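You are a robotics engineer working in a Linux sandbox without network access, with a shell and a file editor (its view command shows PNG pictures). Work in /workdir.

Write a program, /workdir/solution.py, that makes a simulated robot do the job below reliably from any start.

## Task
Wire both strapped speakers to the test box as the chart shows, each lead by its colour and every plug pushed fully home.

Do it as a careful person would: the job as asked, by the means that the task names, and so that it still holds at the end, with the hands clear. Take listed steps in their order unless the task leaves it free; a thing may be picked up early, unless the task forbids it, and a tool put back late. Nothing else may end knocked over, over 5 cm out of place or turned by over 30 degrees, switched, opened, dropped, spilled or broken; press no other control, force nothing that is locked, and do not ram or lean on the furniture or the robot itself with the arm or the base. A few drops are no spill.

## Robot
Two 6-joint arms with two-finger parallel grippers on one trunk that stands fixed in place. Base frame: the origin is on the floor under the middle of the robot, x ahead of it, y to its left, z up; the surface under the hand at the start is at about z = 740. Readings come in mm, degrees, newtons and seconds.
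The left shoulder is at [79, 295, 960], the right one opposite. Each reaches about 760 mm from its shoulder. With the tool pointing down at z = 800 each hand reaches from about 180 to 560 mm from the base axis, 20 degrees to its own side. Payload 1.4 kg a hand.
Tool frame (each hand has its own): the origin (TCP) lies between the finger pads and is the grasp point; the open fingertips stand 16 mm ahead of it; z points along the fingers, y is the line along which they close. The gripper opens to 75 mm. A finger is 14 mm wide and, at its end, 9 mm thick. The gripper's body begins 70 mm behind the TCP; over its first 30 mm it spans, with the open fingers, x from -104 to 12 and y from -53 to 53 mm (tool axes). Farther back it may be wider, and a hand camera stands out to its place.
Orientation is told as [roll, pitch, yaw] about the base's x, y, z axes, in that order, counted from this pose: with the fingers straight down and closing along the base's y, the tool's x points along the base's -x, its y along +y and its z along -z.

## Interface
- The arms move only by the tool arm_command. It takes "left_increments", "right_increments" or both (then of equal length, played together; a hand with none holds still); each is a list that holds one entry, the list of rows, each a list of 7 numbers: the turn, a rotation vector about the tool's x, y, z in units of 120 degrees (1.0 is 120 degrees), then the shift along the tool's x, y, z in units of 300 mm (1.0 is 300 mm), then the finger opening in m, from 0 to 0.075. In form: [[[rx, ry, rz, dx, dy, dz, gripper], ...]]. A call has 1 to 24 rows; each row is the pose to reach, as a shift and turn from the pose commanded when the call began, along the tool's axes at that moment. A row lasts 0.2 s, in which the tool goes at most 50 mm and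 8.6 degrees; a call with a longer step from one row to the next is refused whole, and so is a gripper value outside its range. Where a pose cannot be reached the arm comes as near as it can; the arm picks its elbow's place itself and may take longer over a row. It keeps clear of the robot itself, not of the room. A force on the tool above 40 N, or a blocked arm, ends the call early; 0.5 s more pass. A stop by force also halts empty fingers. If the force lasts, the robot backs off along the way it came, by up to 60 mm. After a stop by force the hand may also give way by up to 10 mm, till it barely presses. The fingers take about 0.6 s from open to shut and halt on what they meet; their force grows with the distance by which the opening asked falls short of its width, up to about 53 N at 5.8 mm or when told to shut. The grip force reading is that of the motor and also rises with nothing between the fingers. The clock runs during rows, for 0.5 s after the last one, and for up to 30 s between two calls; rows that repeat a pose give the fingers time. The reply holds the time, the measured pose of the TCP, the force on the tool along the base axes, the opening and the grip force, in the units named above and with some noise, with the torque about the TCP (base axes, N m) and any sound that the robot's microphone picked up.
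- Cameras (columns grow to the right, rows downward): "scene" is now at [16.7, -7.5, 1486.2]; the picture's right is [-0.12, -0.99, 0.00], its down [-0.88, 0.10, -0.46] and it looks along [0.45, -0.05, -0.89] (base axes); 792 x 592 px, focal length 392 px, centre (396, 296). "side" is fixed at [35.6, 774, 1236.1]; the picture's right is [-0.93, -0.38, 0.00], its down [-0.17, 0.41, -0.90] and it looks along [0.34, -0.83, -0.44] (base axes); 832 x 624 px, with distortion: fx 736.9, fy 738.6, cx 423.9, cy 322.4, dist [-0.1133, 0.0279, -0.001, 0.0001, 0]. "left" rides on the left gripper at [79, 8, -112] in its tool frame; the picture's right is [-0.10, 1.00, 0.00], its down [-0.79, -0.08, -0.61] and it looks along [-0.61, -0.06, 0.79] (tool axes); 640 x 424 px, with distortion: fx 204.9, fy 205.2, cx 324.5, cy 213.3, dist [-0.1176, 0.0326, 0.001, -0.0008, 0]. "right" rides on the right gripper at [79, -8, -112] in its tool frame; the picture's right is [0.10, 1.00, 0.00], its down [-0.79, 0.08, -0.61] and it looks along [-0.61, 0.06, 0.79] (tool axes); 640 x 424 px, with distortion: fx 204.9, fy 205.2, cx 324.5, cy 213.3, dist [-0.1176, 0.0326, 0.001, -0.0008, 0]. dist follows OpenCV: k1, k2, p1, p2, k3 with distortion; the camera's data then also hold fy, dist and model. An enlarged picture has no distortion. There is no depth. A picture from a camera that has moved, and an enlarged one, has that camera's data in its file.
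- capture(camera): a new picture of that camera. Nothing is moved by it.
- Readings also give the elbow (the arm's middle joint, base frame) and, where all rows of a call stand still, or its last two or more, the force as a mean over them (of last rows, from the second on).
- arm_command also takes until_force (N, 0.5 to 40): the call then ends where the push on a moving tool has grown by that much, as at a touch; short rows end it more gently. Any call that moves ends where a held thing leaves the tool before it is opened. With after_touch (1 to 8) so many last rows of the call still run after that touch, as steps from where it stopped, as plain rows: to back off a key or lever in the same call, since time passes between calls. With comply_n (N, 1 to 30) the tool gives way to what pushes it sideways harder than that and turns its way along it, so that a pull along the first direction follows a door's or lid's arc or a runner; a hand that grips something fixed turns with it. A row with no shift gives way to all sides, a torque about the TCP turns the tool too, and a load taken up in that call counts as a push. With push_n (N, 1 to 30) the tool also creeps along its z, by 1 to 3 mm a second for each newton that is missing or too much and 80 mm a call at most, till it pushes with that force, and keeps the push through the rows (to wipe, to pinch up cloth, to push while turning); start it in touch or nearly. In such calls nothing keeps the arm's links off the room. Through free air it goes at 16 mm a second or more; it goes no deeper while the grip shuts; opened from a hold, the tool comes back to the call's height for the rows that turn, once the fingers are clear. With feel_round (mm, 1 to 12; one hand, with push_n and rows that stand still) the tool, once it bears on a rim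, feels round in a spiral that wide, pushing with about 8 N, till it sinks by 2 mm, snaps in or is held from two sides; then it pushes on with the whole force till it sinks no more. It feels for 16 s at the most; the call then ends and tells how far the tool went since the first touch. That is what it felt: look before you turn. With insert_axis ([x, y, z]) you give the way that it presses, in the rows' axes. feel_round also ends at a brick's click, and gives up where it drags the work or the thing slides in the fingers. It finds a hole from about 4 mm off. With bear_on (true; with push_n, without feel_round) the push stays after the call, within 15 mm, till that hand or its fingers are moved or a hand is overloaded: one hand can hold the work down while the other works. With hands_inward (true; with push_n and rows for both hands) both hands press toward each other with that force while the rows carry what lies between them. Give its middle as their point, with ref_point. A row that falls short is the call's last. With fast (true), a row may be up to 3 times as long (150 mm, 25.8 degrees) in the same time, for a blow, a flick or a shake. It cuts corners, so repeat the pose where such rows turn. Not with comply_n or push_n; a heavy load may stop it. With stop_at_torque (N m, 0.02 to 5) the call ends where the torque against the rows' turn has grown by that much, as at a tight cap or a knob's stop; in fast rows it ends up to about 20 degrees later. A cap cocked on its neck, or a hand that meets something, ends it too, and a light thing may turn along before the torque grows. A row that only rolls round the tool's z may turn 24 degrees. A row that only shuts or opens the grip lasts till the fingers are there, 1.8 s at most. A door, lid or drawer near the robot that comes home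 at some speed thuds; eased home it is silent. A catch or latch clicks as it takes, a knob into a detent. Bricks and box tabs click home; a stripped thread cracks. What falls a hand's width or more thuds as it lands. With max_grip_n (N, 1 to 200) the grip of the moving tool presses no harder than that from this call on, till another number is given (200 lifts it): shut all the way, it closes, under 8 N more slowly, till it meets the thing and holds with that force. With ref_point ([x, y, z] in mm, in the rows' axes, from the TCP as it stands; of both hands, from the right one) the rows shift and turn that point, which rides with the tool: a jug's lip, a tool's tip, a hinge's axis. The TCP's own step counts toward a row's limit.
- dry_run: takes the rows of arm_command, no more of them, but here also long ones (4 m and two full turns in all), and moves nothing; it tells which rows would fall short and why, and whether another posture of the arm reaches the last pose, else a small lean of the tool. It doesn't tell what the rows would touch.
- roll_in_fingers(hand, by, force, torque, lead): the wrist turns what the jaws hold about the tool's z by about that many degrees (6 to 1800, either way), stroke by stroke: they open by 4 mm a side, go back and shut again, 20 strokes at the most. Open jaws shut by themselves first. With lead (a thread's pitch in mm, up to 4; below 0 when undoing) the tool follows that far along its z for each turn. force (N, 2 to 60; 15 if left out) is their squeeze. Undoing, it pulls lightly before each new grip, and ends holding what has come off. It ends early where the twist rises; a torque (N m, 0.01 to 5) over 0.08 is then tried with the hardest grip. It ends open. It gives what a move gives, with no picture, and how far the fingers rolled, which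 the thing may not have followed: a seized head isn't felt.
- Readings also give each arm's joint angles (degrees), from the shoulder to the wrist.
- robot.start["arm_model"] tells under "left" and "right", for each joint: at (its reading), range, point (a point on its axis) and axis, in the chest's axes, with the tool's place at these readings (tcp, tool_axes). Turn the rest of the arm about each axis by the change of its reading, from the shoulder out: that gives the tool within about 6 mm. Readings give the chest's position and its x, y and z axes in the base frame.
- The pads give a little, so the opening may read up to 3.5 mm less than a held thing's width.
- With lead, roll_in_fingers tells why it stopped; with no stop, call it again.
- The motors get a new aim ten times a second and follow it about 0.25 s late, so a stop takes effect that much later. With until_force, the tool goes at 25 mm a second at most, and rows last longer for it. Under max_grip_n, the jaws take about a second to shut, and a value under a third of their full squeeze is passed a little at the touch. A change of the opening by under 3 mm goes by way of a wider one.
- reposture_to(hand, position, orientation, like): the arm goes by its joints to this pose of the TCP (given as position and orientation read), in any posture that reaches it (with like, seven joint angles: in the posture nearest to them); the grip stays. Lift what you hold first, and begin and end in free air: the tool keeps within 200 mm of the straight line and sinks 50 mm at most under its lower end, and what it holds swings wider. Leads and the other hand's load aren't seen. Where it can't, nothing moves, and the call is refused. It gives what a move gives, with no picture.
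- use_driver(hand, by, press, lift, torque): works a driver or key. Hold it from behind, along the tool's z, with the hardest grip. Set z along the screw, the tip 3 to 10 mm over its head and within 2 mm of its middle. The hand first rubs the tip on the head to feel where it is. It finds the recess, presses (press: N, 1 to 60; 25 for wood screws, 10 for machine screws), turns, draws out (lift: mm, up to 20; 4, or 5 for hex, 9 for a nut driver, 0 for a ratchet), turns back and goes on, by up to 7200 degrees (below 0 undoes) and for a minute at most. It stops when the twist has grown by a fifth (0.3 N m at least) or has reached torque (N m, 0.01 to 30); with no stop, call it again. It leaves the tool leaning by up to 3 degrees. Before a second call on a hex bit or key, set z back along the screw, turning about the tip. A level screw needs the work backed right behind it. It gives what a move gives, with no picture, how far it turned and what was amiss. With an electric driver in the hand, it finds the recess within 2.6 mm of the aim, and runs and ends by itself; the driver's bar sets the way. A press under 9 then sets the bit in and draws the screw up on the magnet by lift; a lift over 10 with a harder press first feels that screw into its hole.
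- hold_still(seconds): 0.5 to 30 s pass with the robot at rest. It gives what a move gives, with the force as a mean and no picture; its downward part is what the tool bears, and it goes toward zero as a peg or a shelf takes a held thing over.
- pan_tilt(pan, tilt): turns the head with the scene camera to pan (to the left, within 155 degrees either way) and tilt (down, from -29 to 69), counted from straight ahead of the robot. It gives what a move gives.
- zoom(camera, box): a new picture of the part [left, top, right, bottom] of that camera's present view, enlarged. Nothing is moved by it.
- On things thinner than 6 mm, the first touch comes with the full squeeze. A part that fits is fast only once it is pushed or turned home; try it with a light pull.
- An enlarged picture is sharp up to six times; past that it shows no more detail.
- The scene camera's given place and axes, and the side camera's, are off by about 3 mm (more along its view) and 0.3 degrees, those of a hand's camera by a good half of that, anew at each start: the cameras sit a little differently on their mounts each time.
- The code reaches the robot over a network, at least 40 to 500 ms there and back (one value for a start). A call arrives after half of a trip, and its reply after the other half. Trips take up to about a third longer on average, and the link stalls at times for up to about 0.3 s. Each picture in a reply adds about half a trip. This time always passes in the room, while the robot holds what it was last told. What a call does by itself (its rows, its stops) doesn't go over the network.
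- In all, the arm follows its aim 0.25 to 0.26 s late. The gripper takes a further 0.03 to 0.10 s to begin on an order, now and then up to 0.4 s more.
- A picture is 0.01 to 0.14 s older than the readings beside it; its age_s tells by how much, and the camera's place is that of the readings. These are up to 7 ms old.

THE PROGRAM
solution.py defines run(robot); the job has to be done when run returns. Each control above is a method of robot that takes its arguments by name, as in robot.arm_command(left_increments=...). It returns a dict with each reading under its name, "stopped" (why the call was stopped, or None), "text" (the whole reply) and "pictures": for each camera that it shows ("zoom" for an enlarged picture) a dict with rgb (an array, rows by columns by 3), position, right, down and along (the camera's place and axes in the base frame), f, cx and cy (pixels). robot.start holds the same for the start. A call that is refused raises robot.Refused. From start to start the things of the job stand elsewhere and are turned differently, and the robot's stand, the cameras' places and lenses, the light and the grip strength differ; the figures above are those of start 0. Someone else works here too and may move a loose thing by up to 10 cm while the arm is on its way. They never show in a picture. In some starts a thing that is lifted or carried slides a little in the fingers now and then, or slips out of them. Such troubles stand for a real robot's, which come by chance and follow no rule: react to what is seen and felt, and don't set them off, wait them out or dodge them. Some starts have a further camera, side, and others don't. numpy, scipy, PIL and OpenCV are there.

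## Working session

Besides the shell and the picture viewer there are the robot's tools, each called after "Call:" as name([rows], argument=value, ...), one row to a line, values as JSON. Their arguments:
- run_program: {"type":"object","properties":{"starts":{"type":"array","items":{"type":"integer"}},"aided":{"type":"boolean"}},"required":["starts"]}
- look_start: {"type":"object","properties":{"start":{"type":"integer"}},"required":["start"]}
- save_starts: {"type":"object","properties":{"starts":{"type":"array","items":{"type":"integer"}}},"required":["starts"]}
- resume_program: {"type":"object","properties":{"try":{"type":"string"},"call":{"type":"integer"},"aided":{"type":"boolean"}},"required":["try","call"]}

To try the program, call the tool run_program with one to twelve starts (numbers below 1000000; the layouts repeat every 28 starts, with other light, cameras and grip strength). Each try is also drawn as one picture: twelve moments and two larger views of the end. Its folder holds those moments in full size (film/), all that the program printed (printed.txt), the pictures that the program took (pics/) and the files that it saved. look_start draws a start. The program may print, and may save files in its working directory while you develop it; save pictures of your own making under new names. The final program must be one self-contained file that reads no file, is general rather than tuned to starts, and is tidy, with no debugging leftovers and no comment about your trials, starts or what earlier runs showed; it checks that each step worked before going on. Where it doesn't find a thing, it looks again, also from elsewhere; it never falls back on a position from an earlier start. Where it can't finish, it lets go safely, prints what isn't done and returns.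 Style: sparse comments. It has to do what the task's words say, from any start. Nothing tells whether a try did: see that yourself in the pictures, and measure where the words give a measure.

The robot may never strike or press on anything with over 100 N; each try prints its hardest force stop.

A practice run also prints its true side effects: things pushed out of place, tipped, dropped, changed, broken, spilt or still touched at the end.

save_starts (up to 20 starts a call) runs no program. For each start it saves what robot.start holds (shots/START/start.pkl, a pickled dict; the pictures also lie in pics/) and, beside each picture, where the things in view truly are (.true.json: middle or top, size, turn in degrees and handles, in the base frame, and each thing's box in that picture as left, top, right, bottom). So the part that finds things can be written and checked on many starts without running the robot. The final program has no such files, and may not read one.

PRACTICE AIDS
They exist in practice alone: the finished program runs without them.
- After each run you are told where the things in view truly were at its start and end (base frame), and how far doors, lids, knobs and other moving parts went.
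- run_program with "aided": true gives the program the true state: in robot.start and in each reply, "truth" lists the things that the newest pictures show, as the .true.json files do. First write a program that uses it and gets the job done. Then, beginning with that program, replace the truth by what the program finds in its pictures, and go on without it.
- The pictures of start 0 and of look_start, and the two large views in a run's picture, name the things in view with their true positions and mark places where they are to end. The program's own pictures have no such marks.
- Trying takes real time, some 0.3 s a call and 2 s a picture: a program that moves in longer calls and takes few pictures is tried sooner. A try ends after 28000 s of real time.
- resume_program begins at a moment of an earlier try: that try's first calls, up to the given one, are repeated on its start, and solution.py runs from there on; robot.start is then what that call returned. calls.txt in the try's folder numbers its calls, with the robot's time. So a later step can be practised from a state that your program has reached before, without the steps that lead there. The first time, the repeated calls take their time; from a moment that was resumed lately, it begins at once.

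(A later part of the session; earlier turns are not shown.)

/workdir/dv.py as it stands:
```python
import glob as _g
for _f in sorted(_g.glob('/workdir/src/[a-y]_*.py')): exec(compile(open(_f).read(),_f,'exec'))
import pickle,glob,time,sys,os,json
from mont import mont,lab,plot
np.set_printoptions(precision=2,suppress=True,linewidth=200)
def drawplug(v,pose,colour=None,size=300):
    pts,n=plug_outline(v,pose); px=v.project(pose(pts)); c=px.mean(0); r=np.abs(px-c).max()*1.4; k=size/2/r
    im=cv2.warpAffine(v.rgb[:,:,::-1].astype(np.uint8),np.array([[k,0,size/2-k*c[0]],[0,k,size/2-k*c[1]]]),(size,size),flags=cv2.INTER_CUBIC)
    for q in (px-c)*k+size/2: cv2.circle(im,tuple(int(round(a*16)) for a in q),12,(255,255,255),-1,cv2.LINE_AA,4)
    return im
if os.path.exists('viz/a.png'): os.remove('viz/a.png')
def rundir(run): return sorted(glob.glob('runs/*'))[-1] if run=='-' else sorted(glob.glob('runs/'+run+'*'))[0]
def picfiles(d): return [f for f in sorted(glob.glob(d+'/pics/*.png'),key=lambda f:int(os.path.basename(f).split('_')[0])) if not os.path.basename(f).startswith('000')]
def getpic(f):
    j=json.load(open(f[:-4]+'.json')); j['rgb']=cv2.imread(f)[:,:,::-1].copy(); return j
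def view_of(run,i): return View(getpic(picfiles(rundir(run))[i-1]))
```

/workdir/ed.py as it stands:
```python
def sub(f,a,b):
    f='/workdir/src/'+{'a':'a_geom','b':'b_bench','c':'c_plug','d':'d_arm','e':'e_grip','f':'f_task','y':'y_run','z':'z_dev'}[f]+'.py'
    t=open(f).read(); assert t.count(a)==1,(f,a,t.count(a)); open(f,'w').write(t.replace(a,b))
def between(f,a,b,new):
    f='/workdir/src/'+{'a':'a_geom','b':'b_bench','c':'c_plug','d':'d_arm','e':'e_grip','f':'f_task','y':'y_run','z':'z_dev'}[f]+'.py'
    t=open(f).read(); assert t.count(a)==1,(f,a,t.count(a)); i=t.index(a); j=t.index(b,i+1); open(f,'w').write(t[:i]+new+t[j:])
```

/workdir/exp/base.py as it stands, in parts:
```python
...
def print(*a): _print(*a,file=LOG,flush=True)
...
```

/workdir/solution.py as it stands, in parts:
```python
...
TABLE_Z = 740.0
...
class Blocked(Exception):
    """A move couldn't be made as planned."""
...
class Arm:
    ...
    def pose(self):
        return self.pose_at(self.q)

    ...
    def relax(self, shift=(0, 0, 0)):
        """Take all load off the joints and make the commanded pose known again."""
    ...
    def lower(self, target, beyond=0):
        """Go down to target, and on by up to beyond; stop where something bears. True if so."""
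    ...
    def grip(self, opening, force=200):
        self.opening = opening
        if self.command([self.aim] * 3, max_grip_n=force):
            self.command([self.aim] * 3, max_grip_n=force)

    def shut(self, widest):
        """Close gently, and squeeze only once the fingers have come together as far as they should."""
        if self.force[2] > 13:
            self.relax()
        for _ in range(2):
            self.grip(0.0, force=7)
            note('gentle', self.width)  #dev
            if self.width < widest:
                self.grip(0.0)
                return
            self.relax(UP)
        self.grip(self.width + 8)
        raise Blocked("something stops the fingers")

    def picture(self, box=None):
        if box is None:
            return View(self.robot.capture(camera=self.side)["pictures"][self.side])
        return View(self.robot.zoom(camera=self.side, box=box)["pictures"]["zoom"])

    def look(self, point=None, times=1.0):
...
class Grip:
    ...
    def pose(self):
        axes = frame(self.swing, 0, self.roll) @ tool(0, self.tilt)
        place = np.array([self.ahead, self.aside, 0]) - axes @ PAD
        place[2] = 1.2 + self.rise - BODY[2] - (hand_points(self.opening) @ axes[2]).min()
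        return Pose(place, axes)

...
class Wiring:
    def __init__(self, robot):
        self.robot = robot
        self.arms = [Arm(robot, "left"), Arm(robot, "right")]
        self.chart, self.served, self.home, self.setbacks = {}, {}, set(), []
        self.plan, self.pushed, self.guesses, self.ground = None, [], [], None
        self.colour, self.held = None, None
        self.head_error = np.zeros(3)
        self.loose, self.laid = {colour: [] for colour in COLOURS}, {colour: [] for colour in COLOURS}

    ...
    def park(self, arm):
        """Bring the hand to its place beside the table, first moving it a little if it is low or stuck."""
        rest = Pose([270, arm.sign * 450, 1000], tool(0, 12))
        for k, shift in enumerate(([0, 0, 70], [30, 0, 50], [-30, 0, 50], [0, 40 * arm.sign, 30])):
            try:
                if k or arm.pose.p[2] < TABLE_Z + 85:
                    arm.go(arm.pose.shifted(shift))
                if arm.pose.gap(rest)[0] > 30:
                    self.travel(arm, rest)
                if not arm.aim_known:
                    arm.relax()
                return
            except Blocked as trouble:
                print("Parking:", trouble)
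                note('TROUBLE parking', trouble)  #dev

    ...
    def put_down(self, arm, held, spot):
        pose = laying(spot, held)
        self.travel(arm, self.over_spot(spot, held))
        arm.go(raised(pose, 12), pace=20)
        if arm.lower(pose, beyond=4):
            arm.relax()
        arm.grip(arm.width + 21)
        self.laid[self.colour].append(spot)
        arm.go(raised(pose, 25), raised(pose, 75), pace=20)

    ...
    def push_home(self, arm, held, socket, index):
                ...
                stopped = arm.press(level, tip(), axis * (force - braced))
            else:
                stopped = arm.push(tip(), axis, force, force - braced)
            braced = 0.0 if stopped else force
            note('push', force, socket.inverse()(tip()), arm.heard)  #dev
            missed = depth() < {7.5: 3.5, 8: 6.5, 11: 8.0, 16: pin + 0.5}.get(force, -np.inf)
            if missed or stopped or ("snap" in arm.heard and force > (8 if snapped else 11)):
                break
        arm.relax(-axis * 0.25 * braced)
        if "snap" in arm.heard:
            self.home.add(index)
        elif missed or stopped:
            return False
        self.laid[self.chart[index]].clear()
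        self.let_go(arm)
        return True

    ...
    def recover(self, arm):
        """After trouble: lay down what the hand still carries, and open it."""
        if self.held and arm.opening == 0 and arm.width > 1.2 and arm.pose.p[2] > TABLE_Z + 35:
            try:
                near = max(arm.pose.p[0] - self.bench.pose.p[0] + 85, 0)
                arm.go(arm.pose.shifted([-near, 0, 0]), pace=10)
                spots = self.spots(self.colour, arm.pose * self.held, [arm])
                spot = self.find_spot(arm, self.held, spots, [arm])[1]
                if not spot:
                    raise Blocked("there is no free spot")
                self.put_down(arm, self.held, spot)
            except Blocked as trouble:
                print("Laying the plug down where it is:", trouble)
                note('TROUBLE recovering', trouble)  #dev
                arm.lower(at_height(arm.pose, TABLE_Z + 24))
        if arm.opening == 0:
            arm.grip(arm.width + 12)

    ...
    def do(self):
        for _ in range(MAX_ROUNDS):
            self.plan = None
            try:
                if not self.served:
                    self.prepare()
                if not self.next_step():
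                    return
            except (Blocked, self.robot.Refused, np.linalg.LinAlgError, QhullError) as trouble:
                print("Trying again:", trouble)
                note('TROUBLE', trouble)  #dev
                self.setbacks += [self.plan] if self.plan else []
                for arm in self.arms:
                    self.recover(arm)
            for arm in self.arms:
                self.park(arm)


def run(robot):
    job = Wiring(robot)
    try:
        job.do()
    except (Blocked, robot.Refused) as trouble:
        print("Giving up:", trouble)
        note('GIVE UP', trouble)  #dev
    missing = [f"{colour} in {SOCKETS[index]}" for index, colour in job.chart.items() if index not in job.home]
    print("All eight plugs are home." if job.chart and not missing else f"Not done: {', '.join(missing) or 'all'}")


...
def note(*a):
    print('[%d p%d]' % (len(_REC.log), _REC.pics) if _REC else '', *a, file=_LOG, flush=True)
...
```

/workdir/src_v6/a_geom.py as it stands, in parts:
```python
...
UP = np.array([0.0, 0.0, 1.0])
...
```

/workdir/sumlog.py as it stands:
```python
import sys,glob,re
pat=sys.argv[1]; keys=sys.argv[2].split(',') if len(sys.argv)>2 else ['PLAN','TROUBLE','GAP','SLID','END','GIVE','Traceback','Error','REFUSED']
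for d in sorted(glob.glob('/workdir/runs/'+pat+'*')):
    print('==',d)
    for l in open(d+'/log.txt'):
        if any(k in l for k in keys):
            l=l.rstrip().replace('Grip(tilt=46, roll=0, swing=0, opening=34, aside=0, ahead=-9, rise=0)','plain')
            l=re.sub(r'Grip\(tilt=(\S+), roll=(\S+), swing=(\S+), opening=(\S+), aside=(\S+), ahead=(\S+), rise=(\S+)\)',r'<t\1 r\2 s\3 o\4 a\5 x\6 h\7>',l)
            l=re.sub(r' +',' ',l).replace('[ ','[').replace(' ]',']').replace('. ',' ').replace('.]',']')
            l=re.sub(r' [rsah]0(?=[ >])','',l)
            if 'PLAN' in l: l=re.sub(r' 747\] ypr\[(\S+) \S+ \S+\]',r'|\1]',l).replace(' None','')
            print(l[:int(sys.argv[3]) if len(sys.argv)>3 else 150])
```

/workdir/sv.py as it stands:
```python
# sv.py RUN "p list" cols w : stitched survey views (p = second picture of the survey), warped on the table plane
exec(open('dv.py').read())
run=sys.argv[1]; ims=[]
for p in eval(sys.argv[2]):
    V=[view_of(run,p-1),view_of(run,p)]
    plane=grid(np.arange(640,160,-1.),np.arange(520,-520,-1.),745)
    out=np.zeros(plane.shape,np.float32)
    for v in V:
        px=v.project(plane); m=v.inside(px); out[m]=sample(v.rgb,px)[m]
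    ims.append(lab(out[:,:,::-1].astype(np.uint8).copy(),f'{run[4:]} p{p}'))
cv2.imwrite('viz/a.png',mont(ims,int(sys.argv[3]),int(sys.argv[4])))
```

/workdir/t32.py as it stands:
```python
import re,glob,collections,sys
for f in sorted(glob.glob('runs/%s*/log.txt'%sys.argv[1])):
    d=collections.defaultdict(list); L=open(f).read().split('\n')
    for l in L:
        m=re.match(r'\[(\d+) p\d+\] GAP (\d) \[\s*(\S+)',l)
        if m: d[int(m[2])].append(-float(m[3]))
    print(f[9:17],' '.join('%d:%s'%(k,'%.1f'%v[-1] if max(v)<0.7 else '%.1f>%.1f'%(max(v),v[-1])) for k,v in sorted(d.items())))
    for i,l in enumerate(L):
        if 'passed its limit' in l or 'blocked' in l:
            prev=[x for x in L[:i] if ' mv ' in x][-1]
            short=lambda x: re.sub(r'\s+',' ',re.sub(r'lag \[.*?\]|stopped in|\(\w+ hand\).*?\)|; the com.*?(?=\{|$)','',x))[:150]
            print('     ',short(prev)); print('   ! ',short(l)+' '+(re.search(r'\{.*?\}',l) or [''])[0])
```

```bash
cd /workdir && cp -r src src_v7 && python - <<'E'
from ed import *
sub('f',"""        arm.relax(-axis * 0.25 * braced)
        if "snap" in arm.heard:
""","""        arm.relax(-axis * braced * (0.25 if missed else 0.08))
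        if "snap" in arm.heard:
""")
sub('d',"""        self.grip(self.width + 8)
        raise Blocked("something stops the fingers")
""","""        raise Blocked("something stops the fingers")

    def release(self, more):
        \"\"\"Open the fingers by so much, once they no longer bear on anything.\"\"\"
        self.relax(2.5 * UP)
        self.grip(self.width + more)
""")
sub('f',"""        if arm.lower(pose, beyond=4):
            arm.relax()
        arm.grip(arm.width + 21)
""","""        arm.lower(pose, beyond=4)
        arm.release(21)
""")
sub('f',"""        if self.held and arm.opening == 0 and arm.width > 1.2 and arm.pose.p[2] > TABLE_Z + 35:
""","""        if self.held and arm.opening == 0 and 1.2 < arm.width < 19 and arm.pose.p[2] > TABLE_Z + 35:
""")
sub('f',"""            except Blocked as trouble:
                print("Laying the plug down where it is:", trouble)
""","""            except self.troubles as trouble:
                print("Laying the plug down where it is:", trouble)
""")
sub('f',"arm.grip(arm.width + 12)","arm.release(12)")
sub('f',"""        self.robot = robot
        self.arms =""","""        self.robot = robot
        self.troubles = (Blocked, robot.Refused, ValueError, LookupError, QhullError, cv2.error)
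        self.arms =""")
sub('f',"except (Blocked, self.robot.Refused, np.linalg.LinAlgError, QhullError) as trouble:","except self.troubles as trouble:")
sub('f',"""                note('TROUBLE', trouble)  #dev
                self.setbacks""","""                note('TROUBLE', trouble, '' if isinstance(trouble, Blocked) else 'CRASH ' + traceback.format_exc())  #dev
                self.setbacks""")
sub('f',"""            except Blocked as trouble:
                print("Parking:", trouble)""","""            except self.troubles as trouble:
                print("Parking:", trouble)""")
sub('y',"except (Blocked, robot.Refused) as trouble:","except job.troubles as trouble:")
E
cat src/a_geom.py | head -40; python build.py dev && python -m py_compile solution.py
```

```text
"""Wire two speakers to a test box as the chart shows.

Lengths are in mm, angles in degrees, places in the robot's base frame.
"""
import functools
import itertools
from dataclasses import dataclass, replace

import cv2
import numpy as np
from scipy import ndimage
from scipy.optimize import least_squares
from scipy.spatial import ConvexHull, QhullError
from scipy.spatial.transform import Rotation

UP = np.array([0.0, 0.0, 1.0])
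TOOL_DOWN = np.diag([-1.0, 1.0, -1.0])


# ---------------------------------------------------------------- geometry

def turn(vector):
    return cv2.Rodrigues(np.radians(np.asarray(vector, float)))[0]


def turn_vector(matrix):
    return Rotation.from_matrix(matrix).as_rotvec(degrees=True)


def frame(yaw, rise=0.0, roll=0.0):
    """Axes (ahead, left, up) of a thing that points along yaw and rises by rise."""
    return Rotation.from_euler("ZYX", [yaw, -rise, roll], degrees=True).as_matrix()


def heading(vector):
    return float(np.degrees(np.arctan2(vector[1], vector[0])))


def wrap(angle):
    return (angle + 180.0) % 360.0 - 180.0
1796 lines
```

Call:
run_program(starts=[169,171,175,177,178,181,185,170,172,176,183,189])

```text
start 169: the program ran to its end; ended at 992 s after 671 calls; force stops 0; side effects: none; picture: runs/028_start169/film.png
truly, at the start (base frame, mm): green audio lead middle [337.0, -103.0, 744.0]; green audio plug middle [222.0, 20.0, 747.0], turned 117.0 degrees; green audio plug middle [259.0, 44.0, 747.0], turned 165.0 degrees; blue audio lead middle [260.0, 239.0, 743.0]; blue audio plug middle [344.0, 87.0, 747.0], turned 128.0 degrees; blue audio plug middle [379.0, 113.0, 747.0], turned -35.0 degrees; red power lead middle [297.0, 270.0, 743.0]; red power plug middle [242.0, 99.0, 747.0], turned -101.0 degrees; red power plug middle [289.0, 109.0, 747.0], turned -93.0 degrees; yellow power lead middle [281.0, -196.0, 743.0]; yellow power plug middle [278.0, -25.0, 747.0], turned 89.0 degrees; yellow power plug middle [321.0, -29.0, 747.0], turned 132.0 degrees; wiring chart middle [701.0, 75.0, 873.0], turned -93.0 degrees
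truly, at the end (base frame, mm): green audio lead middle [337.0, 200.0, 761.0]; green audio plug middle [438.0, 343.0, 788.0], turned 90.0 degrees; green audio plug middle [438.0, 75.0, 788.0], turned 76.0 degrees; blue audio lead middle [296.0, -10.0, 759.0]; blue audio plug middle [438.0, -205.0, 788.0], turned 130.0 degrees; blue audio plug middle [438.0, 165.0, 788.0], turned 127.0 degrees; red power lead middle [288.0, 155.0, 756.0]; red power plug middle [436.0, 15.0, 788.0], turned -107.0 degrees; red power plug middle [436.0, 287.0, 788.0], turned -171.0 degrees; yellow power lead middle [290.0, -145.0, 754.0]; yellow power plug middle [436.0, -75.0, 788.0], turned -74.0 degrees; yellow power plug middle [436.0, -264.0, 788.0], turned 98.0 degrees
Trying again: the left arm was stopped: out of reach
Trying again: the left arm was stopped: out of reach
Trying again: the left arm was stopped: out of reach
Trying again: the green cord isn't where it was
All eight plugs are home.

start 171: the program ran to its end; ended at 1415 s after 1535 calls; force stops 2, the hardest at 40 N; side effects: none; picture: runs/028_start171/film.png
truly, at the start (base frame, mm): green audio lead middle [287.0, -249.0, 744.0]; green audio plug middle [226.0, -85.0, 747.0], turned 163.0 degrees; green audio plug middle [270.0, -78.0, 747.0], turned -135.0 degrees; blue audio lead middle [362.0, 235.0, 743.0]; blue audio plug middle [342.0, 77.0, 747.0], turned -69.0 degrees; blue audio plug middle [382.0, 60.0, 747.0], turned 87.0 degrees; red power lead middle [238.0, 328.0, 743.0]; red power plug middle [182.0, 166.0, 747.0], turned 39.0 degrees; red power plug middle [225.0, 157.0, 747.0], turned 38.0 degrees; yellow power lead middle [308.0, -278.0, 744.0]; yellow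 power plug middle [342.0, -111.0, 747.0], turned -179.0 degrees; yellow power plug middle [382.0, -124.0, 747.0], turned 128.0 degrees
truly, at the end (base frame, mm): green audio lead middle [388.0, 135.0, 773.0]; green audio plug middle [438.0, 75.0, 788.0], turned 2.0 degrees; green audio plug middle [438.0, 343.0, 788.0], turned -89.0 degrees; blue audio lead middle [310.0, -34.0, 757.0]; blue audio plug middle [438.0, -205.0, 788.0], turned -150.0 degrees; blue audio plug middle [438.0, 165.0, 788.0], turned -140.0 degrees; red power lead middle [307.0, 122.0, 764.0]; red power plug middle [435.0, 15.0, 787.0], turned -159.0 degrees; red power plug middle [436.0, 287.0, 788.0], turned -64.0 degrees; yellow power lead middle [367.0, -66.0, 769.0]; yellow power plug middle [436.0, -75.0, 788.0], turned -29.0 degrees; yellow power plug middle [436.0, -265.0, 788.0], turned -3.0 degrees
Trying again: another lead hung on the green plug
Trying again: the right arm was stopped: out of reach
Trying again: the fingers shut to 16.8 mm, not on the red plug
Not done: green in teal AUX

start 175: the program ran to its end; ended at 972 s after 900 calls; force stops 2, the hardest at 43 N; side effects: none; picture: runs/028_start175/film.png
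truly, at the start (base frame, mm): green audio lead middle [226.0, -333.0, 743.0]; green audio plug middle [211.0, -159.0, 747.0], turned -91.0 degrees; green audio plug middle [255.0, -162.0, 747.0], turned -91.0 degrees; blue audio lead middle [416.0, 146.0, 777.0]; blue audio plug middle [336.0, 11.0, 747.0], turned 109.0 degrees; blue audio plug middle [373.0, -14.0, 747.0], turned 72.0 degrees; red power lead middle [286.0, 188.0, 743.0]; red power plug middle [191.0, 45.0, 747.0], turned 24.0 degrees; red power plug middle [231.0, 26.0, 747.0], turned 23.0 degrees; yellow power lead middle [229.0, -217.0, 743.0]; yellow power plug middle [253.0, -47.0, 747.0], turned 0.0 degrees; yellow power plug middle [296.0, -58.0, 747.0], turned 40.0 degrees; wiring chart middle [705.0, -147.0, 873.0], turned -90.0 degrees
truly, at the end (base frame, mm): green audio lead middle [354.0, 50.0, 770.0]; green audio plug middle [438.0, 243.0, 788.0], turned 90.0 degrees; green audio plug middle [438.0, -25.0, 788.0], turned 12.0 degrees; blue audio lead middle [355.0, -50.0, 768.0]; blue audio plug middle [438.0, 65.0, 788.0], turned -90.0 degrees; blue audio plug middle [438.0, -305.0, 788.0], turned -116.0 degrees; red power lead middle [288.0, 50.0, 759.0]; red power plug middle [436.0, -85.0, 788.0], turned -30.0 degrees; red power plug middle [436.0, 187.0, 788.0], turned -118.0 degrees; yellow power lead middle [362.0, -162.0, 774.0]; yellow power plug middle [436.0, -364.0, 788.0], turned -36.0 degrees; yellow power plug middle [436.0, -175.0, 788.0], turned -11.0 degrees; radio module middle [-75.0, 630.0, 760.0], turned 0.0 degrees
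Trying again: the left arm was stopped: stopped in row 13 (left hand): the force on the tool passed its limit at 43 N (the readings are from after the stop); the commanded pose is now the measured one
Trying again: the fingers shut to 16.6 mm, not on the blue plug
Laying the plug down where it is: the right arm was stopped: stopped in row 6 (right hand): the force on the tool passed its limit at 40 N (the readings are from after the stop); the commanded pose is now the measured one
All eight plugs are home.

start 177: the program ran to its end; ended at 1040 s after 929 calls; force stops 4, the hardest at 40 N; side effects: none; picture: runs/028_start177/film.png
truly, at the start (base frame, mm): green audio lead middle [232.0, -322.0, 707.0]; green audio plug middle [310.0, -178.0, 747.0], turned -126.0 degrees; green audio plug middle [343.0, -207.0, 747.0], turned -127.0 degrees; blue audio lead middle [360.0, 125.0, 744.0]; blue audio plug middle [422.0, -37.0, 747.0], turned 121.0 degrees; blue audio plug middle [460.0, -18.0, 747.0], turned -62.0 degrees; red power lead middle [408.0, 156.0, 743.0]; red power plug middle [322.0, 5.0, 747.0], turned 61.0 degrees; red power plug middle [370.0, -7.0, 747.0], turned -118.0 degrees; yellow power lead middle [482.0, -289.0, 743.0]; yellow power plug middle [457.0, -146.0, 747.0], turned -176.0 degrees; yellow power plug middle [493.0, -119.0, 747.0], turned 120.0 degrees
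truly, at the end (base frame, mm): green audio lead middle [388.0, 84.0, 757.0]; green audio plug middle [538.0, 243.0, 788.0], turned 140.0 degrees; green audio plug middle [538.0, -25.0, 788.0], turned -82.0 degrees; blue audio lead middle [430.0, -93.0, 763.0]; blue audio plug middle [538.0, -305.0, 788.0], turned 147.0 degrees; blue audio plug middle [538.0, 65.0, 788.0], turned -105.0 degrees; red power lead middle [422.0, 62.0, 771.0]; red power plug middle [535.0, -84.0, 788.0], turned 88.0 degrees; red power plug middle [536.0, 187.0, 788.0], turned -24.0 degrees; yellow power lead middle [391.0, -285.0, 757.0]; yellow power plug middle [536.0, -365.0, 788.0], turned 134.0 degrees; yellow power plug middle [536.0, -175.0, 788.0], turned -51.0 degrees; radio module middle [25.0, 630.0, 760.0], turned 0.0 degrees
All eight plugs are home.

start 178: the program ran to its end; ended at 622 s after 551 calls; force stops 0; side effects: none; picture: runs/028_start178/film.png
truly, at the start (base frame, mm): green audio lead middle [345.0, -263.0, 744.0]; green audio plug middle [269.0, -108.0, 747.0], turned -68.0 degrees; green audio plug middle [307.0, -96.0, 747.0], turned -86.0 degrees; blue audio lead middle [266.0, 273.0, 742.0]; blue audio plug middle [352.0, 122.0, 747.0], turned -127.0 degrees; blue audio plug middle [388.0, 149.0, 747.0], turned -144.0 degrees; red power lead middle [231.0, 179.0, 742.0]; red power plug middle [269.0, 11.0, 747.0], turned -164.0 degrees; red power plug middle [310.0, 26.0, 747.0], turned -176.0 degrees; yellow power lead middle [299.0, -192.0, 743.0]; yellow power plug middle [374.0, -38.0, 747.0], turned 68.0 degrees; yellow power plug middle [411.0, -62.0, 747.0], turned 87.0 degrees
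truly, at the end (base frame, mm): green audio lead middle [399.0, 113.0, 776.0]; green audio plug middle [488.0, 343.0, 788.0], turned 30.0 degrees; green audio plug middle [488.0, 75.0, 788.0], turned -87.0 degrees; blue audio lead middle [363.0, 12.0, 767.0]; blue audio plug middle [488.0, -205.0, 788.0], turned -114.0 degrees; blue audio plug middle [488.0, 165.0, 788.0], turned -109.0 degrees; red power lead middle [359.0, 142.0, 758.0]; red power plug middle [486.0, 287.0, 788.0], turned 163.0 degrees; red power plug middle [486.0, 15.0, 788.0], turned -101.0 degrees; yellow power lead middle [376.0, -86.0, 773.0]; yellow power plug middle [486.0, -75.0, 788.0], turned -46.0 degrees; yellow power plug middle [485.0, -264.0, 788.0], turned 47.0 degrees
All eight plugs are home.

start 181: the program ran to its end; ended at 2030 s after 1781 calls; force stops 0; side effects: none; picture: runs/028_start181/film.png
truly, at the start (base frame, mm): green audio lead middle [339.0, -278.0, 743.0]; green audio plug middle [291.0, -111.0, 747.0], turned -56.0 degrees; green audio plug middle [335.0, -104.0, 747.0], turned -47.0 degrees; blue audio lead middle [391.0, 220.0, 743.0]; blue audio plug middle [340.0, 58.0, 747.0], turned 77.0 degrees; blue audio plug middle [383.0, 47.0, 747.0], turned 72.0 degrees; red power lead middle [280.0, 325.0, 743.0]; red power plug middle [233.0, 160.0, 747.0], turned 42.0 degrees; red power plug middle [276.0, 153.0, 747.0], turned 41.0 degrees; yellow power lead middle [274.0, -180.0, 743.0]; yellow power plug middle [268.0, -10.0, 747.0], turned 85.0 degrees; yellow power plug middle [311.0, -15.0, 747.0], turned 79.0 degrees
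truly, at the end (base frame, mm): green audio lead middle [295.0, 28.0, 770.0]; green audio plug middle [185.0, -165.0, 748.0], turned 86.0 degrees; green audio plug middle [438.0, 75.0, 788.0], turned 11.0 degrees; blue audio lead middle [299.0, 4.0, 759.0]; blue audio plug middle [438.0, -205.0, 788.0], turned 118.0 degrees; blue audio plug middle [438.0, 165.0, 788.0], turned -116.0 degrees; red power lead middle [298.0, 162.0, 759.0]; red power plug middle [435.0, 15.0, 787.0], turned -145.0 degrees; red power plug middle [436.0, 287.0, 788.0], turned 168.0 degrees; yellow power lead middle [274.0, -177.0, 756.0]; yellow power plug middle [436.0, -75.0, 788.0], turned -26.0 degrees; yellow power plug middle [436.0, -265.0, 788.0], turned -31.0 degrees
Trying again: another lead hung on the red plug
Trying again: another lead hung on the red plug
Trying again: another lead hung on the red plug
Trying again: the left arm was stopped: out of reach
Trying again: the green plug isn't where it was
Trying again: the green plug isn't where it was
Trying again: the green plug isn't where it was
Trying again: the green plug isn't where it was
Trying again: the green plug isn't where it was
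Trying again: the green cord isn't where it was
Trying again: the green cord isn't where it was
Trying again: the green cord isn't where it was
Trying again: the green cord isn't where it was
Trying again: the green cord isn't where it was
Trying again: the green cord isn't where it was
Trying again: the green cord isn't where it was
Trying again: the green cord isn't where it was
Trying again: the green cord isn't where it was
Not done: green in teal AUX

start 185: the program ran to its end; ended at 1100 s after 840 calls; force stops 0; side effects: none; picture: runs/028_start185/film.png
truly, at the start (base frame, mm): green audio lead middle [187.0, -297.0, 743.0]; green audio plug middle [209.0, -118.0, 747.0], turned 76.0 degrees; green audio plug middle [235.0, -140.0, 747.0], turned 66.0 degrees; blue audio lead middle [407.0, 376.0, 743.0]; blue audio plug middle [365.0, 207.0, 747.0], turned -64.0 degrees; blue audio plug middle [408.0, 202.0, 747.0], turned -67.0 degrees; red power lead middle [179.0, 170.0, 741.0]; red power plug middle [261.0, 20.0, 747.0], turned -162.0 degrees; red power plug middle [297.0, 46.0, 747.0], turned -154.0 degrees; yellow power lead middle [294.0, -167.0, 743.0]; yellow power plug middle [360.0, -14.0, 747.0], turned 158.0 degrees; yellow power plug middle [402.0, -29.0, 747.0], turned 83.0 degrees
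truly, at the end (base frame, mm): green audio lead middle [315.0, 229.0, 771.0]; green audio plug middle [438.0, 343.0, 788.0], turned 100.0 degrees; green audio plug middle [438.0, 75.0, 788.0], turned -73.0 degrees; blue audio lead middle [326.0, -16.0, 760.0]; blue audio plug middle [438.0, 165.0, 788.0], turned 117.0 degrees; blue audio plug middle [438.0, -205.0, 788.0], turned 150.0 degrees; red power lead middle [302.0, 151.0, 757.0]; red power plug middle [436.0, 287.0, 788.0], turned 131.0 degrees; red power plug middle [436.0, 15.0, 788.0], turned -110.0 degrees; yellow power lead middle [286.0, -125.0, 757.0]; yellow power plug middle [436.0, -75.0, 788.0], turned -15.0 degrees; yellow power plug middle [435.0, -264.0, 788.0], turned 69.0 degrees
All eight plugs are home.

start 170: the program ran to its end; ended at 607 s after 624 calls; force stops 0; side effects: none; picture: runs/028_start170/film.png
truly, at the start (base frame, mm): green audio lead middle [297.0, -203.0, 743.0]; green audio plug middle [259.0, -33.0, 747.0], turned -50.0 degrees; green audio plug middle [302.0, -29.0, 747.0], turned -50.0 degrees; blue audio lead middle [431.0, 296.0, 743.0]; blue audio plug middle [415.0, 123.0, 747.0], turned -55.0 degrees; blue audio plug middle [459.0, 124.0, 747.0], turned -58.0 degrees; red power lead middle [331.0, 198.0, 743.0]; red power plug middle [319.0, 51.0, 747.0], turned 0.0 degrees; red power plug middle [358.0, 29.0, 747.0], turned 73.0 degrees; yellow power lead middle [404.0, -206.0, 743.0]; yellow power plug middle [374.0, -51.0, 747.0], turned 155.0 degrees; yellow power plug middle [414.0, -32.0, 747.0], turned 113.0 degrees
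truly, at the end (base frame, mm): green audio lead middle [336.0, 129.0, 758.0]; green audio plug middle [488.0, 293.0, 788.0], turned 49.0 degrees; green audio plug middle [488.0, 25.0, 788.0], turned -77.0 degrees; blue audio lead middle [403.0, -86.0, 771.0]; blue audio plug middle [488.0, 115.0, 788.0], turned 98.0 degrees; blue audio plug middle [488.0, -255.0, 788.0], turned -92.0 degrees; red power lead middle [347.0, 91.0, 757.0]; red power plug middle [485.0, -34.0, 788.0], turned -106.0 degrees; red power plug middle [486.0, 237.0, 788.0], turned -103.0 degrees; yellow power lead middle [348.0, -236.0, 756.0]; yellow power plug middle [486.0, -315.0, 788.0], turned -89.0 degrees; yellow power plug middle [486.0, -125.0, 788.0], turned -106.0 degrees
All eight plugs are home.

start 172: the program ran to its end; ended at 1009 s after 772 calls; force stops 1, the hardest at 40 N; side effects: none; picture: runs/028_start172/film.png
truly, at the start (base frame, mm): green audio lead middle [480.0, -307.0, 743.0]; green audio plug middle [437.0, -139.0, 747.0], turned 93.0 degrees; green audio plug middle [481.0, -134.0, 747.0], turned -21.0 degrees; blue audio lead middle [510.0, 309.0, 743.0]; blue audio plug middle [476.0, 141.0, 747.0], turned 102.0 degrees; blue audio plug middle [511.0, 133.0, 747.0], turned 85.0 degrees; red power lead middle [431.0, 216.0, 744.0]; red power plug middle [321.0, 81.0, 747.0], turned 61.0 degrees; red power plug middle [360.0, 63.0, 747.0], turned 148.0 degrees; yellow power lead middle [405.0, -139.0, 744.0]; yellow power plug middle [445.0, 26.0, 747.0], turned 65.0 degrees; yellow power plug middle [485.0, 9.0, 747.0], turned 83.0 degrees
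truly, at the end (base frame, mm): green audio lead middle [402.0, 194.0, 757.0]; green audio plug middle [538.0, 75.0, 788.0], turned -87.0 degrees; green audio plug middle [538.0, 343.0, 788.0], turned -167.0 degrees; blue audio lead middle [422.0, -1.0, 761.0]; blue audio plug middle [538.0, 165.0, 788.0], turned -127.0 degrees; blue audio plug middle [538.0, -205.0, 788.0], turned 143.0 degrees; red power lead middle [462.0, 133.0, 771.0]; red power plug middle [535.0, 15.0, 789.0], turned 135.0 degrees; red power plug middle [536.0, 287.0, 788.0], turned 71.0 degrees; yellow power lead middle [374.0, -164.0, 757.0]; yellow power plug middle [536.0, -75.0, 788.0], turned -47.0 degrees; yellow power plug middle [535.0, -265.0, 788.0], turned 135.0 degrees
All eight plugs are home.

start 176: the program ran to its end; ended at 752 s after 583 calls; force stops 0; side effects: none; picture: runs/028_start176/film.png
truly, at the start (base frame, mm): green audio lead middle [346.0, -304.0, 743.0]; green audio plug middle [271.0, -147.0, 747.0], turned -92.0 degrees; green audio plug middle [313.0, -134.0, 747.0], turned 132.0 degrees; blue audio lead middle [343.0, 282.0, 744.0]; blue audio plug middle [441.0, 135.0, 747.0], turned -51.0 degrees; blue audio plug middle [473.0, 174.0, 747.0], turned -49.0 degrees; red power lead middle [383.0, 268.0, 743.0]; red power plug middle [342.0, 101.0, 747.0], turned 120.0 degrees; red power plug middle [383.0, 98.0, 747.0], turned -58.0 degrees; yellow power lead middle [298.0, -339.0, 744.0]; yellow power plug middle [369.0, -184.0, 747.0], turned -119.0 degrees; yellow power plug middle [406.0, -206.0, 747.0], turned -121.0 degrees
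truly, at the end (base frame, mm): green audio lead middle [374.0, 31.0, 761.0]; green audio plug middle [488.0, 243.0, 788.0], turned 87.0 degrees; green audio plug middle [488.0, -25.0, 788.0], turned -81.0 degrees; blue audio lead middle [398.0, -82.0, 782.0]; blue audio plug middle [488.0, 65.0, 788.0], turned -106.0 degrees; blue audio plug middle [488.0, -305.0, 788.0], turned 180.0 degrees; red power lead middle [333.0, 51.0, 755.0]; red power plug middle [486.0, -85.0, 788.0], turned -90.0 degrees; red power plug middle [486.0, 187.0, 788.0], turned -98.0 degrees; yellow power lead middle [339.0, -222.0, 757.0]; yellow power plug middle [486.0, -175.0, 788.0], turned -158.0 degrees; yellow power plug middle [486.0, -365.0, 788.0], turned 20.0 degrees; radio module middle [-25.0, 630.0, 760.0], turned 0.0 degrees
All eight plugs are home.

start 183: the program ran to its end; ended at 1108 s after 911 calls; force stops 2, the hardest at 40 N; side effects: none; picture: runs/028_start183/film.png
truly, at the start (base frame, mm): green audio lead middle [423.0, -119.0, 743.0]; green audio plug middle [312.0, 16.0, 747.0], turned -140.0 degrees; green audio plug middle [351.0, 37.0, 747.0], turned -157.0 degrees; blue audio lead middle [506.0, 324.0, 743.0]; blue audio plug middle [448.0, 160.0, 747.0], turned -69.0 degrees; blue audio plug middle [491.0, 151.0, 747.0], turned -72.0 degrees; red power lead middle [300.0, 324.0, 743.0]; red power plug middle [308.0, 153.0, 747.0], turned 61.0 degrees; red power plug middle [351.0, 161.0, 747.0], turned 60.0 degrees; yellow power lead middle [477.0, -200.0, 744.0]; yellow power plug middle [474.0, -30.0, 747.0], turned -96.0 degrees; yellow power plug middle [517.0, -31.0, 747.0], turned -75.0 degrees
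truly, at the end (base frame, mm): green audio lead middle [439.0, 136.0, 768.0]; green audio plug middle [538.0, 75.0, 788.0], turned 72.0 degrees; green audio plug middle [538.0, 343.0, 788.0], turned -85.0 degrees; blue audio lead middle [400.0, -15.0, 757.0]; blue audio plug middle [538.0, -205.0, 788.0], turned -144.0 degrees; blue audio plug middle [538.0, 165.0, 788.0], turned -110.0 degrees; red power lead middle [393.0, 167.0, 757.0]; red power plug middle [536.0, 15.0, 788.0], turned -79.0 degrees; red power plug middle [536.0, 287.0, 788.0], turned 134.0 degrees; yellow power lead middle [416.0, -103.0, 760.0]; yellow power plug middle [536.0, -265.0, 788.0], turned 4.0 degrees; yellow power plug middle [536.0, -75.0, 788.0], turned -125.0 degrees
Trying again: the green plug has shifted in the fingers
All eight plugs are home.

start 189: the program ran to its end; ended at 756 s after 682 calls; force stops 1, the hardest at 40 N; side effects: none; picture: runs/028_start189/film.png
truly, at the start (base frame, mm): green audio lead middle [414.0, -285.0, 743.0]; green audio plug middle [322.0, -138.0, 747.0], turned -31.0 degrees; green audio plug middle [363.0, -119.0, 747.0], turned -31.0 degrees; blue audio lead middle [455.0, 358.0, 743.0]; blue audio plug middle [416.0, 207.0, 747.0], turned -74.0 degrees; blue audio plug middle [452.0, 182.0, 747.0], turned 79.0 degrees; red power lead middle [363.0, 263.0, 743.0]; red power plug middle [389.0, 102.0, 747.0], turned 79.0 degrees; red power plug middle [433.0, 103.0, 747.0], turned 108.0 degrees; yellow power lead middle [506.0, -74.0, 743.0]; yellow power plug middle [471.0, 85.0, 747.0], turned 111.0 degrees; yellow power plug middle [513.0, 99.0, 747.0], turned 104.0 degrees
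truly, at the end (base frame, mm): green audio lead middle [389.0, 172.0, 757.0]; green audio plug middle [538.0, 343.0, 788.0], turned -134.0 degrees; green audio plug middle [538.0, 75.0, 788.0], turned -86.0 degrees; blue audio lead middle [434.0, -3.0, 762.0]; blue audio plug middle [538.0, -205.0, 788.0], turned -75.0 degrees; blue audio plug middle [538.0, 165.0, 788.0], turned -97.0 degrees; red power lead middle [400.0, 130.0, 759.0]; red power plug middle [536.0, 15.0, 788.0], turned -76.0 degrees; red power plug middle [536.0, 287.0, 788.0], turned -1.0 degrees; yellow power lead middle [438.0, -173.0, 761.0]; yellow power plug middle [536.0, -75.0, 788.0], turned -129.0 degrees; yellow power plug middle [536.0, -265.0, 788.0], turned -92.0 degrees
All eight plugs are home.
```

```bash
cd /workdir; python t32.py 028 | grep -E "^start"; python sumlog.py 028_start171 PLAN,TROUBLE,SURVEY,GAP,GUESS,weak,END 170 | tail -22; python sumlog.py 028_start181 PLAN,TROUBLE,GUESS,DRAW,END 150 | tail -62
```

```text
start169 0:0.3 1:0.6 2:0.4 4:-1.6 5:-1.7 7:0.1 8:0.2 9:0.4
start170 0:0.1 1:0.4 2:0.3 4:-0.1 5:0.3 7:0.0 8:-0.5 9:0.3
start171 0:1.6>1.2 1:1.0>0.3 2:0.1 4:-1.5 5:6.1>1.1 7:0.8>0.3 8:-0.8 9:3.7>0.8
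start172 0:0.0 1:0.4 2:0.3 4:0.5 5:-0.1 7:0.5 8:0.7>0.7 9:0.4
start175 0:-0.5 1:0.0 2:0.1 4:0.1 5:-0.2 7:0.3 8:6.3>0.3 9:0.4
start176 0:-0.1 1:0.2 2:0.3 4:0.1 5:0.2 7:0.0 8:-0.0 9:0.4
start177 0:0.8>-0.2 1:2.0>-0.0 2:3.3>0.2 4:-0.2 5:0.2 7:2.4>0.6 8:-0.3 9:0.8>0.1
start178 0:0.4 1:0.6 2:-0.1 4:-0.2 5:-0.0 7:0.2 8:-0.2 9:0.3
start181 4:6.0>6.0
start183 0:0.8>-0.0 1:0.6 2:0.2 4:-0.1 5:0.1 7:1.6>0.1 8:0.2 9:0.6
start185 0:0.1 1:0.4 2:0.0 4:0.3 5:-0.0 7:0.3 8:0.7>0.7 9:0.4
start189 0:-0.2 1:0.4 2:0.1 4:0.4 5:-0.2 7:0.1 8:0.2 9:0.1
[1432 p254] SURVEY seated [0, 1, 2, 4, 5, 7, 8, 9] home [2, 4, 5, 8]
[1433 p255] GAP 0 [-1.2 -0.8 -0.1] ypr[-0.9 0.6 6.1] 0.56
[1434 p256] GAP 1 [-1 -0.1 -0] ypr[0.9 -1.8 1.7] 1.0
[1459 p261] SURVEY seated [0, 1, 2, 4, 5, 7, 8, 9] home [2, 4, 5, 8]
[1460 p262] GAP 0 [-1.3 -0.8 -0.1] ypr[-0.9 0.5 5.9] 0.57
[1461 p263] GAP 1 [-0.3 0.1 -0] ypr[0.4 -1.7 2.3] 0.99
[1462 p264] GAP 7 [-0.8 0.7 -0.1] ypr[-2.7 -0.6 0.7] 0.98
[1493 p271] SURVEY seated [0, 1, 2, 4, 5, 7, 8, 9] home [1, 2, 4, 5, 8]
[1494 p272] GAP 0 [-1.2 -0.8 -0.1] ypr[-0.9 0.4 6.1] 0.57
[1495 p273] GAP 7 [-0.3 0.1 -0.1] ypr[0.1 -1.2 -2.6] 0.83
[1496 p274] GAP 9 [-3.7 1.6 -0] ypr[-4.3 -1.7 -2] 0.97
[1526 p281] SURVEY seated [0, 1, 2, 4, 5, 7, 8, 9] home [1, 2, 4, 5, 7, 8]
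[1527 p282] GAP 0 [-1.2 -0.8 -0.1] ypr[-0.9 0.4 6] 0.58
[1528 p283] GAP 9 [-0.8 0.3 -0] ypr[-1.2 -1.4 -2.3] 0.95
[1529 p284] GAP 1 [-0.3 0.1 -0] ypr[0.3 -1.6 2.4] 0.98
[1530 p285] GAP 2 [-0.1 -0.2 -0] ypr[0.2 -0.4 3] 0.99
[1531 p286] GAP 4 [1.5 0.2 0] ypr[0.6 0.6 3.3] 0.77
[1532 p287] GAP 5 [-1.1 0.6 0] ypr[-1.1 -1.3 -3.1] 0.99
[1533 p288] GAP 7 [-0.3 -0 -0] ypr[-0.4 -1 -5.7] 0.9
[1534 p289] GAP 8 [0.8 0.1 0] ypr[0.3 0.8 -3.6] 0.98
[1535 p290] GAP 9 [-0.8 0.3 -0] ypr[-1.2 -1.4 -2.3] 0.96
[1535 p290] END real 1463 cpu 86 sim None
[502 p126] PLAN red [338.8 99.9|-58.6] left plain 5
[515 p130] DRAW [29 -47 0] False
[526 p131] TROUBLE another lead hung on the red plug
[534 p133] PLAN red [338.9 100|-57.3] left <t46 o34 x-2> [324.4 -20|-75]
[556 p138] TROUBLE another lead hung on the red plug
[561 p140] PLAN red [339.2 96.4|-57.3] left <t46 o25 x-9> 5
[574 p144] DRAW [30 -46 0] False
[585 p145] TROUBLE another lead hung on the red plug
[595 p147] PLAN red [338.5 94|-56.6] left <t23 o20 x-34 h0.0> ('TUG', array([280., 175]), array([289., 0., 790]))
[627 p151] PLAN red [378 -48.1|-26.5] left <t46 o20 x-52 h0.0> [369.4 -160|-60]
[645 p153] DRAW [-30 18 0] False
[660 p155] PLAN red [375.2 -154.8|-50.4] left plain 5
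[685 p165] TROUBLE draped
[686 p165] TROUBLE the left arm was stopped: out of reach
[784 p167] PLAN red [373.1 -17.2|-73.4] left <t46 o34 x7 h5> [309.4 -40|-90]
[799 p173] DRAW [-10 34 0] True
[817 p176] PLAN red [310.4 -38.9|-85.9] left plain 5
[867 p188] PLAN green [294.9 -107.6|80.7] right <t46 o13 x-52 h0.0> [369.4 260|60]
[879 p190] DRAW [-3 -35 -0] True
[898 p192] PLAN green [318 238|161.9] left <t23 s180 o25 x-9> [249.4 220|90]
[909 p196] DRAW [33 -11 -0] True
[928 p199] PLAN green [242.9 221.6|98.8] right <t46 o25 x-9 h5> [324.4 200|45]
[966 p208] PLAN green [334.6 198|102.5] right <t23 r-9 o34 x-2> [294.4 -20|-60]
[1004 p217] PLAN green [302.9 -23.4|-38] left <t23 o34 x-2> [294.4 -160|-60]
[1019 p222] DRAW [43 -34 -0] False
[1039 p225] PLAN green [293.6 -161.4|-46.9] left <t23 o34 x-2> [309.4 -220|-90]
[1052 p229] DRAW [38 -40 -0] False
[1091 p236] PLAN green [305.8 -211.8|-56.2] left <t46 o34 x-2> [249.4 -200|-90]
[1094 p237] TROUBLE the green plug isn't where it was
[1099 p239] PLAN green [310.6 -217.4|-47] left <t46 o34 x-9 h5> 0
[1102 p240] TROUBLE the green plug isn't where it was
[1113 p242] PLAN green [310.6 -217.4|-47] left <t46 o34 x7> [369.4 -120|-15]
[1161 p253] PLAN green [367.3 -116.1|-33.4] left <t23 o25 x-2 h5> [309.4 -220|-75]
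[1174 p257] DRAW [-29 19 0] True
[1214 p264] PLAN green [302.6 -212.3|-53.9] left <t23 o34 x-2> [249.4 -200|-90]
[1227 p268] DRAW [32 -44 -0] False
[1262 p275] PLAN green [242.8 -188.3|-80.7] left <t46 o34 x-2> [324.4 -220|-45]
[1265 p276] TROUBLE the green plug isn't where it was
[1270 p278] PLAN green [249.4 -196.3|-85.7] left plain 0
[1273 p279] TROUBLE the green plug isn't where it was
[1278 p281] PLAN green [249.4 -196.3|-85.5] left <t46 o25 x-9> 0
[1281 p282] TROUBLE the green plug isn't where it was
[1297 p284] PLAN green [249.4 -196.3|-85.6] right <t0 o20 x-34 h0.0> ('TUG', array([266., -9]), array([364., 120., 910]))
[1386 p292] PLAN green [184.4 -155.5|178] left <t46 o20 x-34 h0.0> ('TUG', array([345., 206]), array([364., 120., 910]))
[1389 p293] TROUBLE the green cord isn't where it was
[1458 p299] PLAN green [184.9 -156.1|177.8] left <t46 o20 x-34 h0.0> ('TUG', array([343., 205]), array([364., 120., 910]))
[1461 p300] TROUBLE the green cord isn't where it was
[1531 p306] PLAN green [184.1 -155.9|178] left <t46 o20 x-34 h0.0> ('TUG', array([343., 205]), array([364., 120., 910]))
[1534 p307] TROUBLE the green cord isn't where it was
[1562 p313] PLAN green [185.2 -156.2|177.9] left <t46 o20 x-34 h0.0> ('TUG', array([344., 205]), array([364., 120., 910]))
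[1565 p314] TROUBLE the green cord isn't where it was
[1593 p320] PLAN green [184.6 -155.7|177.8] left <t46 o20 x-34 h0.0> ('TUG', array([345., 205]), array([364., 120., 910]))
[1596 p321] TROUBLE the green cord isn't where it was
[1624 p327] PLAN green [184.5 -155.8|177.8] left <t46 o20 x-34 h0.0> ('TUG', array([345., 204]), array([364., 120., 910]))
[1627 p328] TROUBLE the green cord isn't where it was
[1655 p334] PLAN green [184.9 -156|177.7] left <t46 o20 x-34 h0.0> ('TUG', array([346., 206]), array([364., 120., 910]))
[1658 p335] TROUBLE the green cord isn't where it was
[1686 p341] PLAN green [185.2 -156.3|177.9] left <t46 o20 x-34 h0.0> ('TUG', array([344., 204]), array([364., 120., 910]))
[1689 p342] TROUBLE the green cord isn't where it was
[1717 p348] PLAN green [184.2 -155.7|177.9] left <t46 o20 x-34 h0.0> ('TUG', array([345., 204]), array([364., 120., 910]))
[1720 p349] TROUBLE the green cord isn't where it was
[1781 p355] END real 1808 cpu 131 sim None
```

```bash
cd /workdir && python sv.py 028_start181 "[187,191,216,235,238,277,283,289]" 2 780
```

```text
(no output)
```

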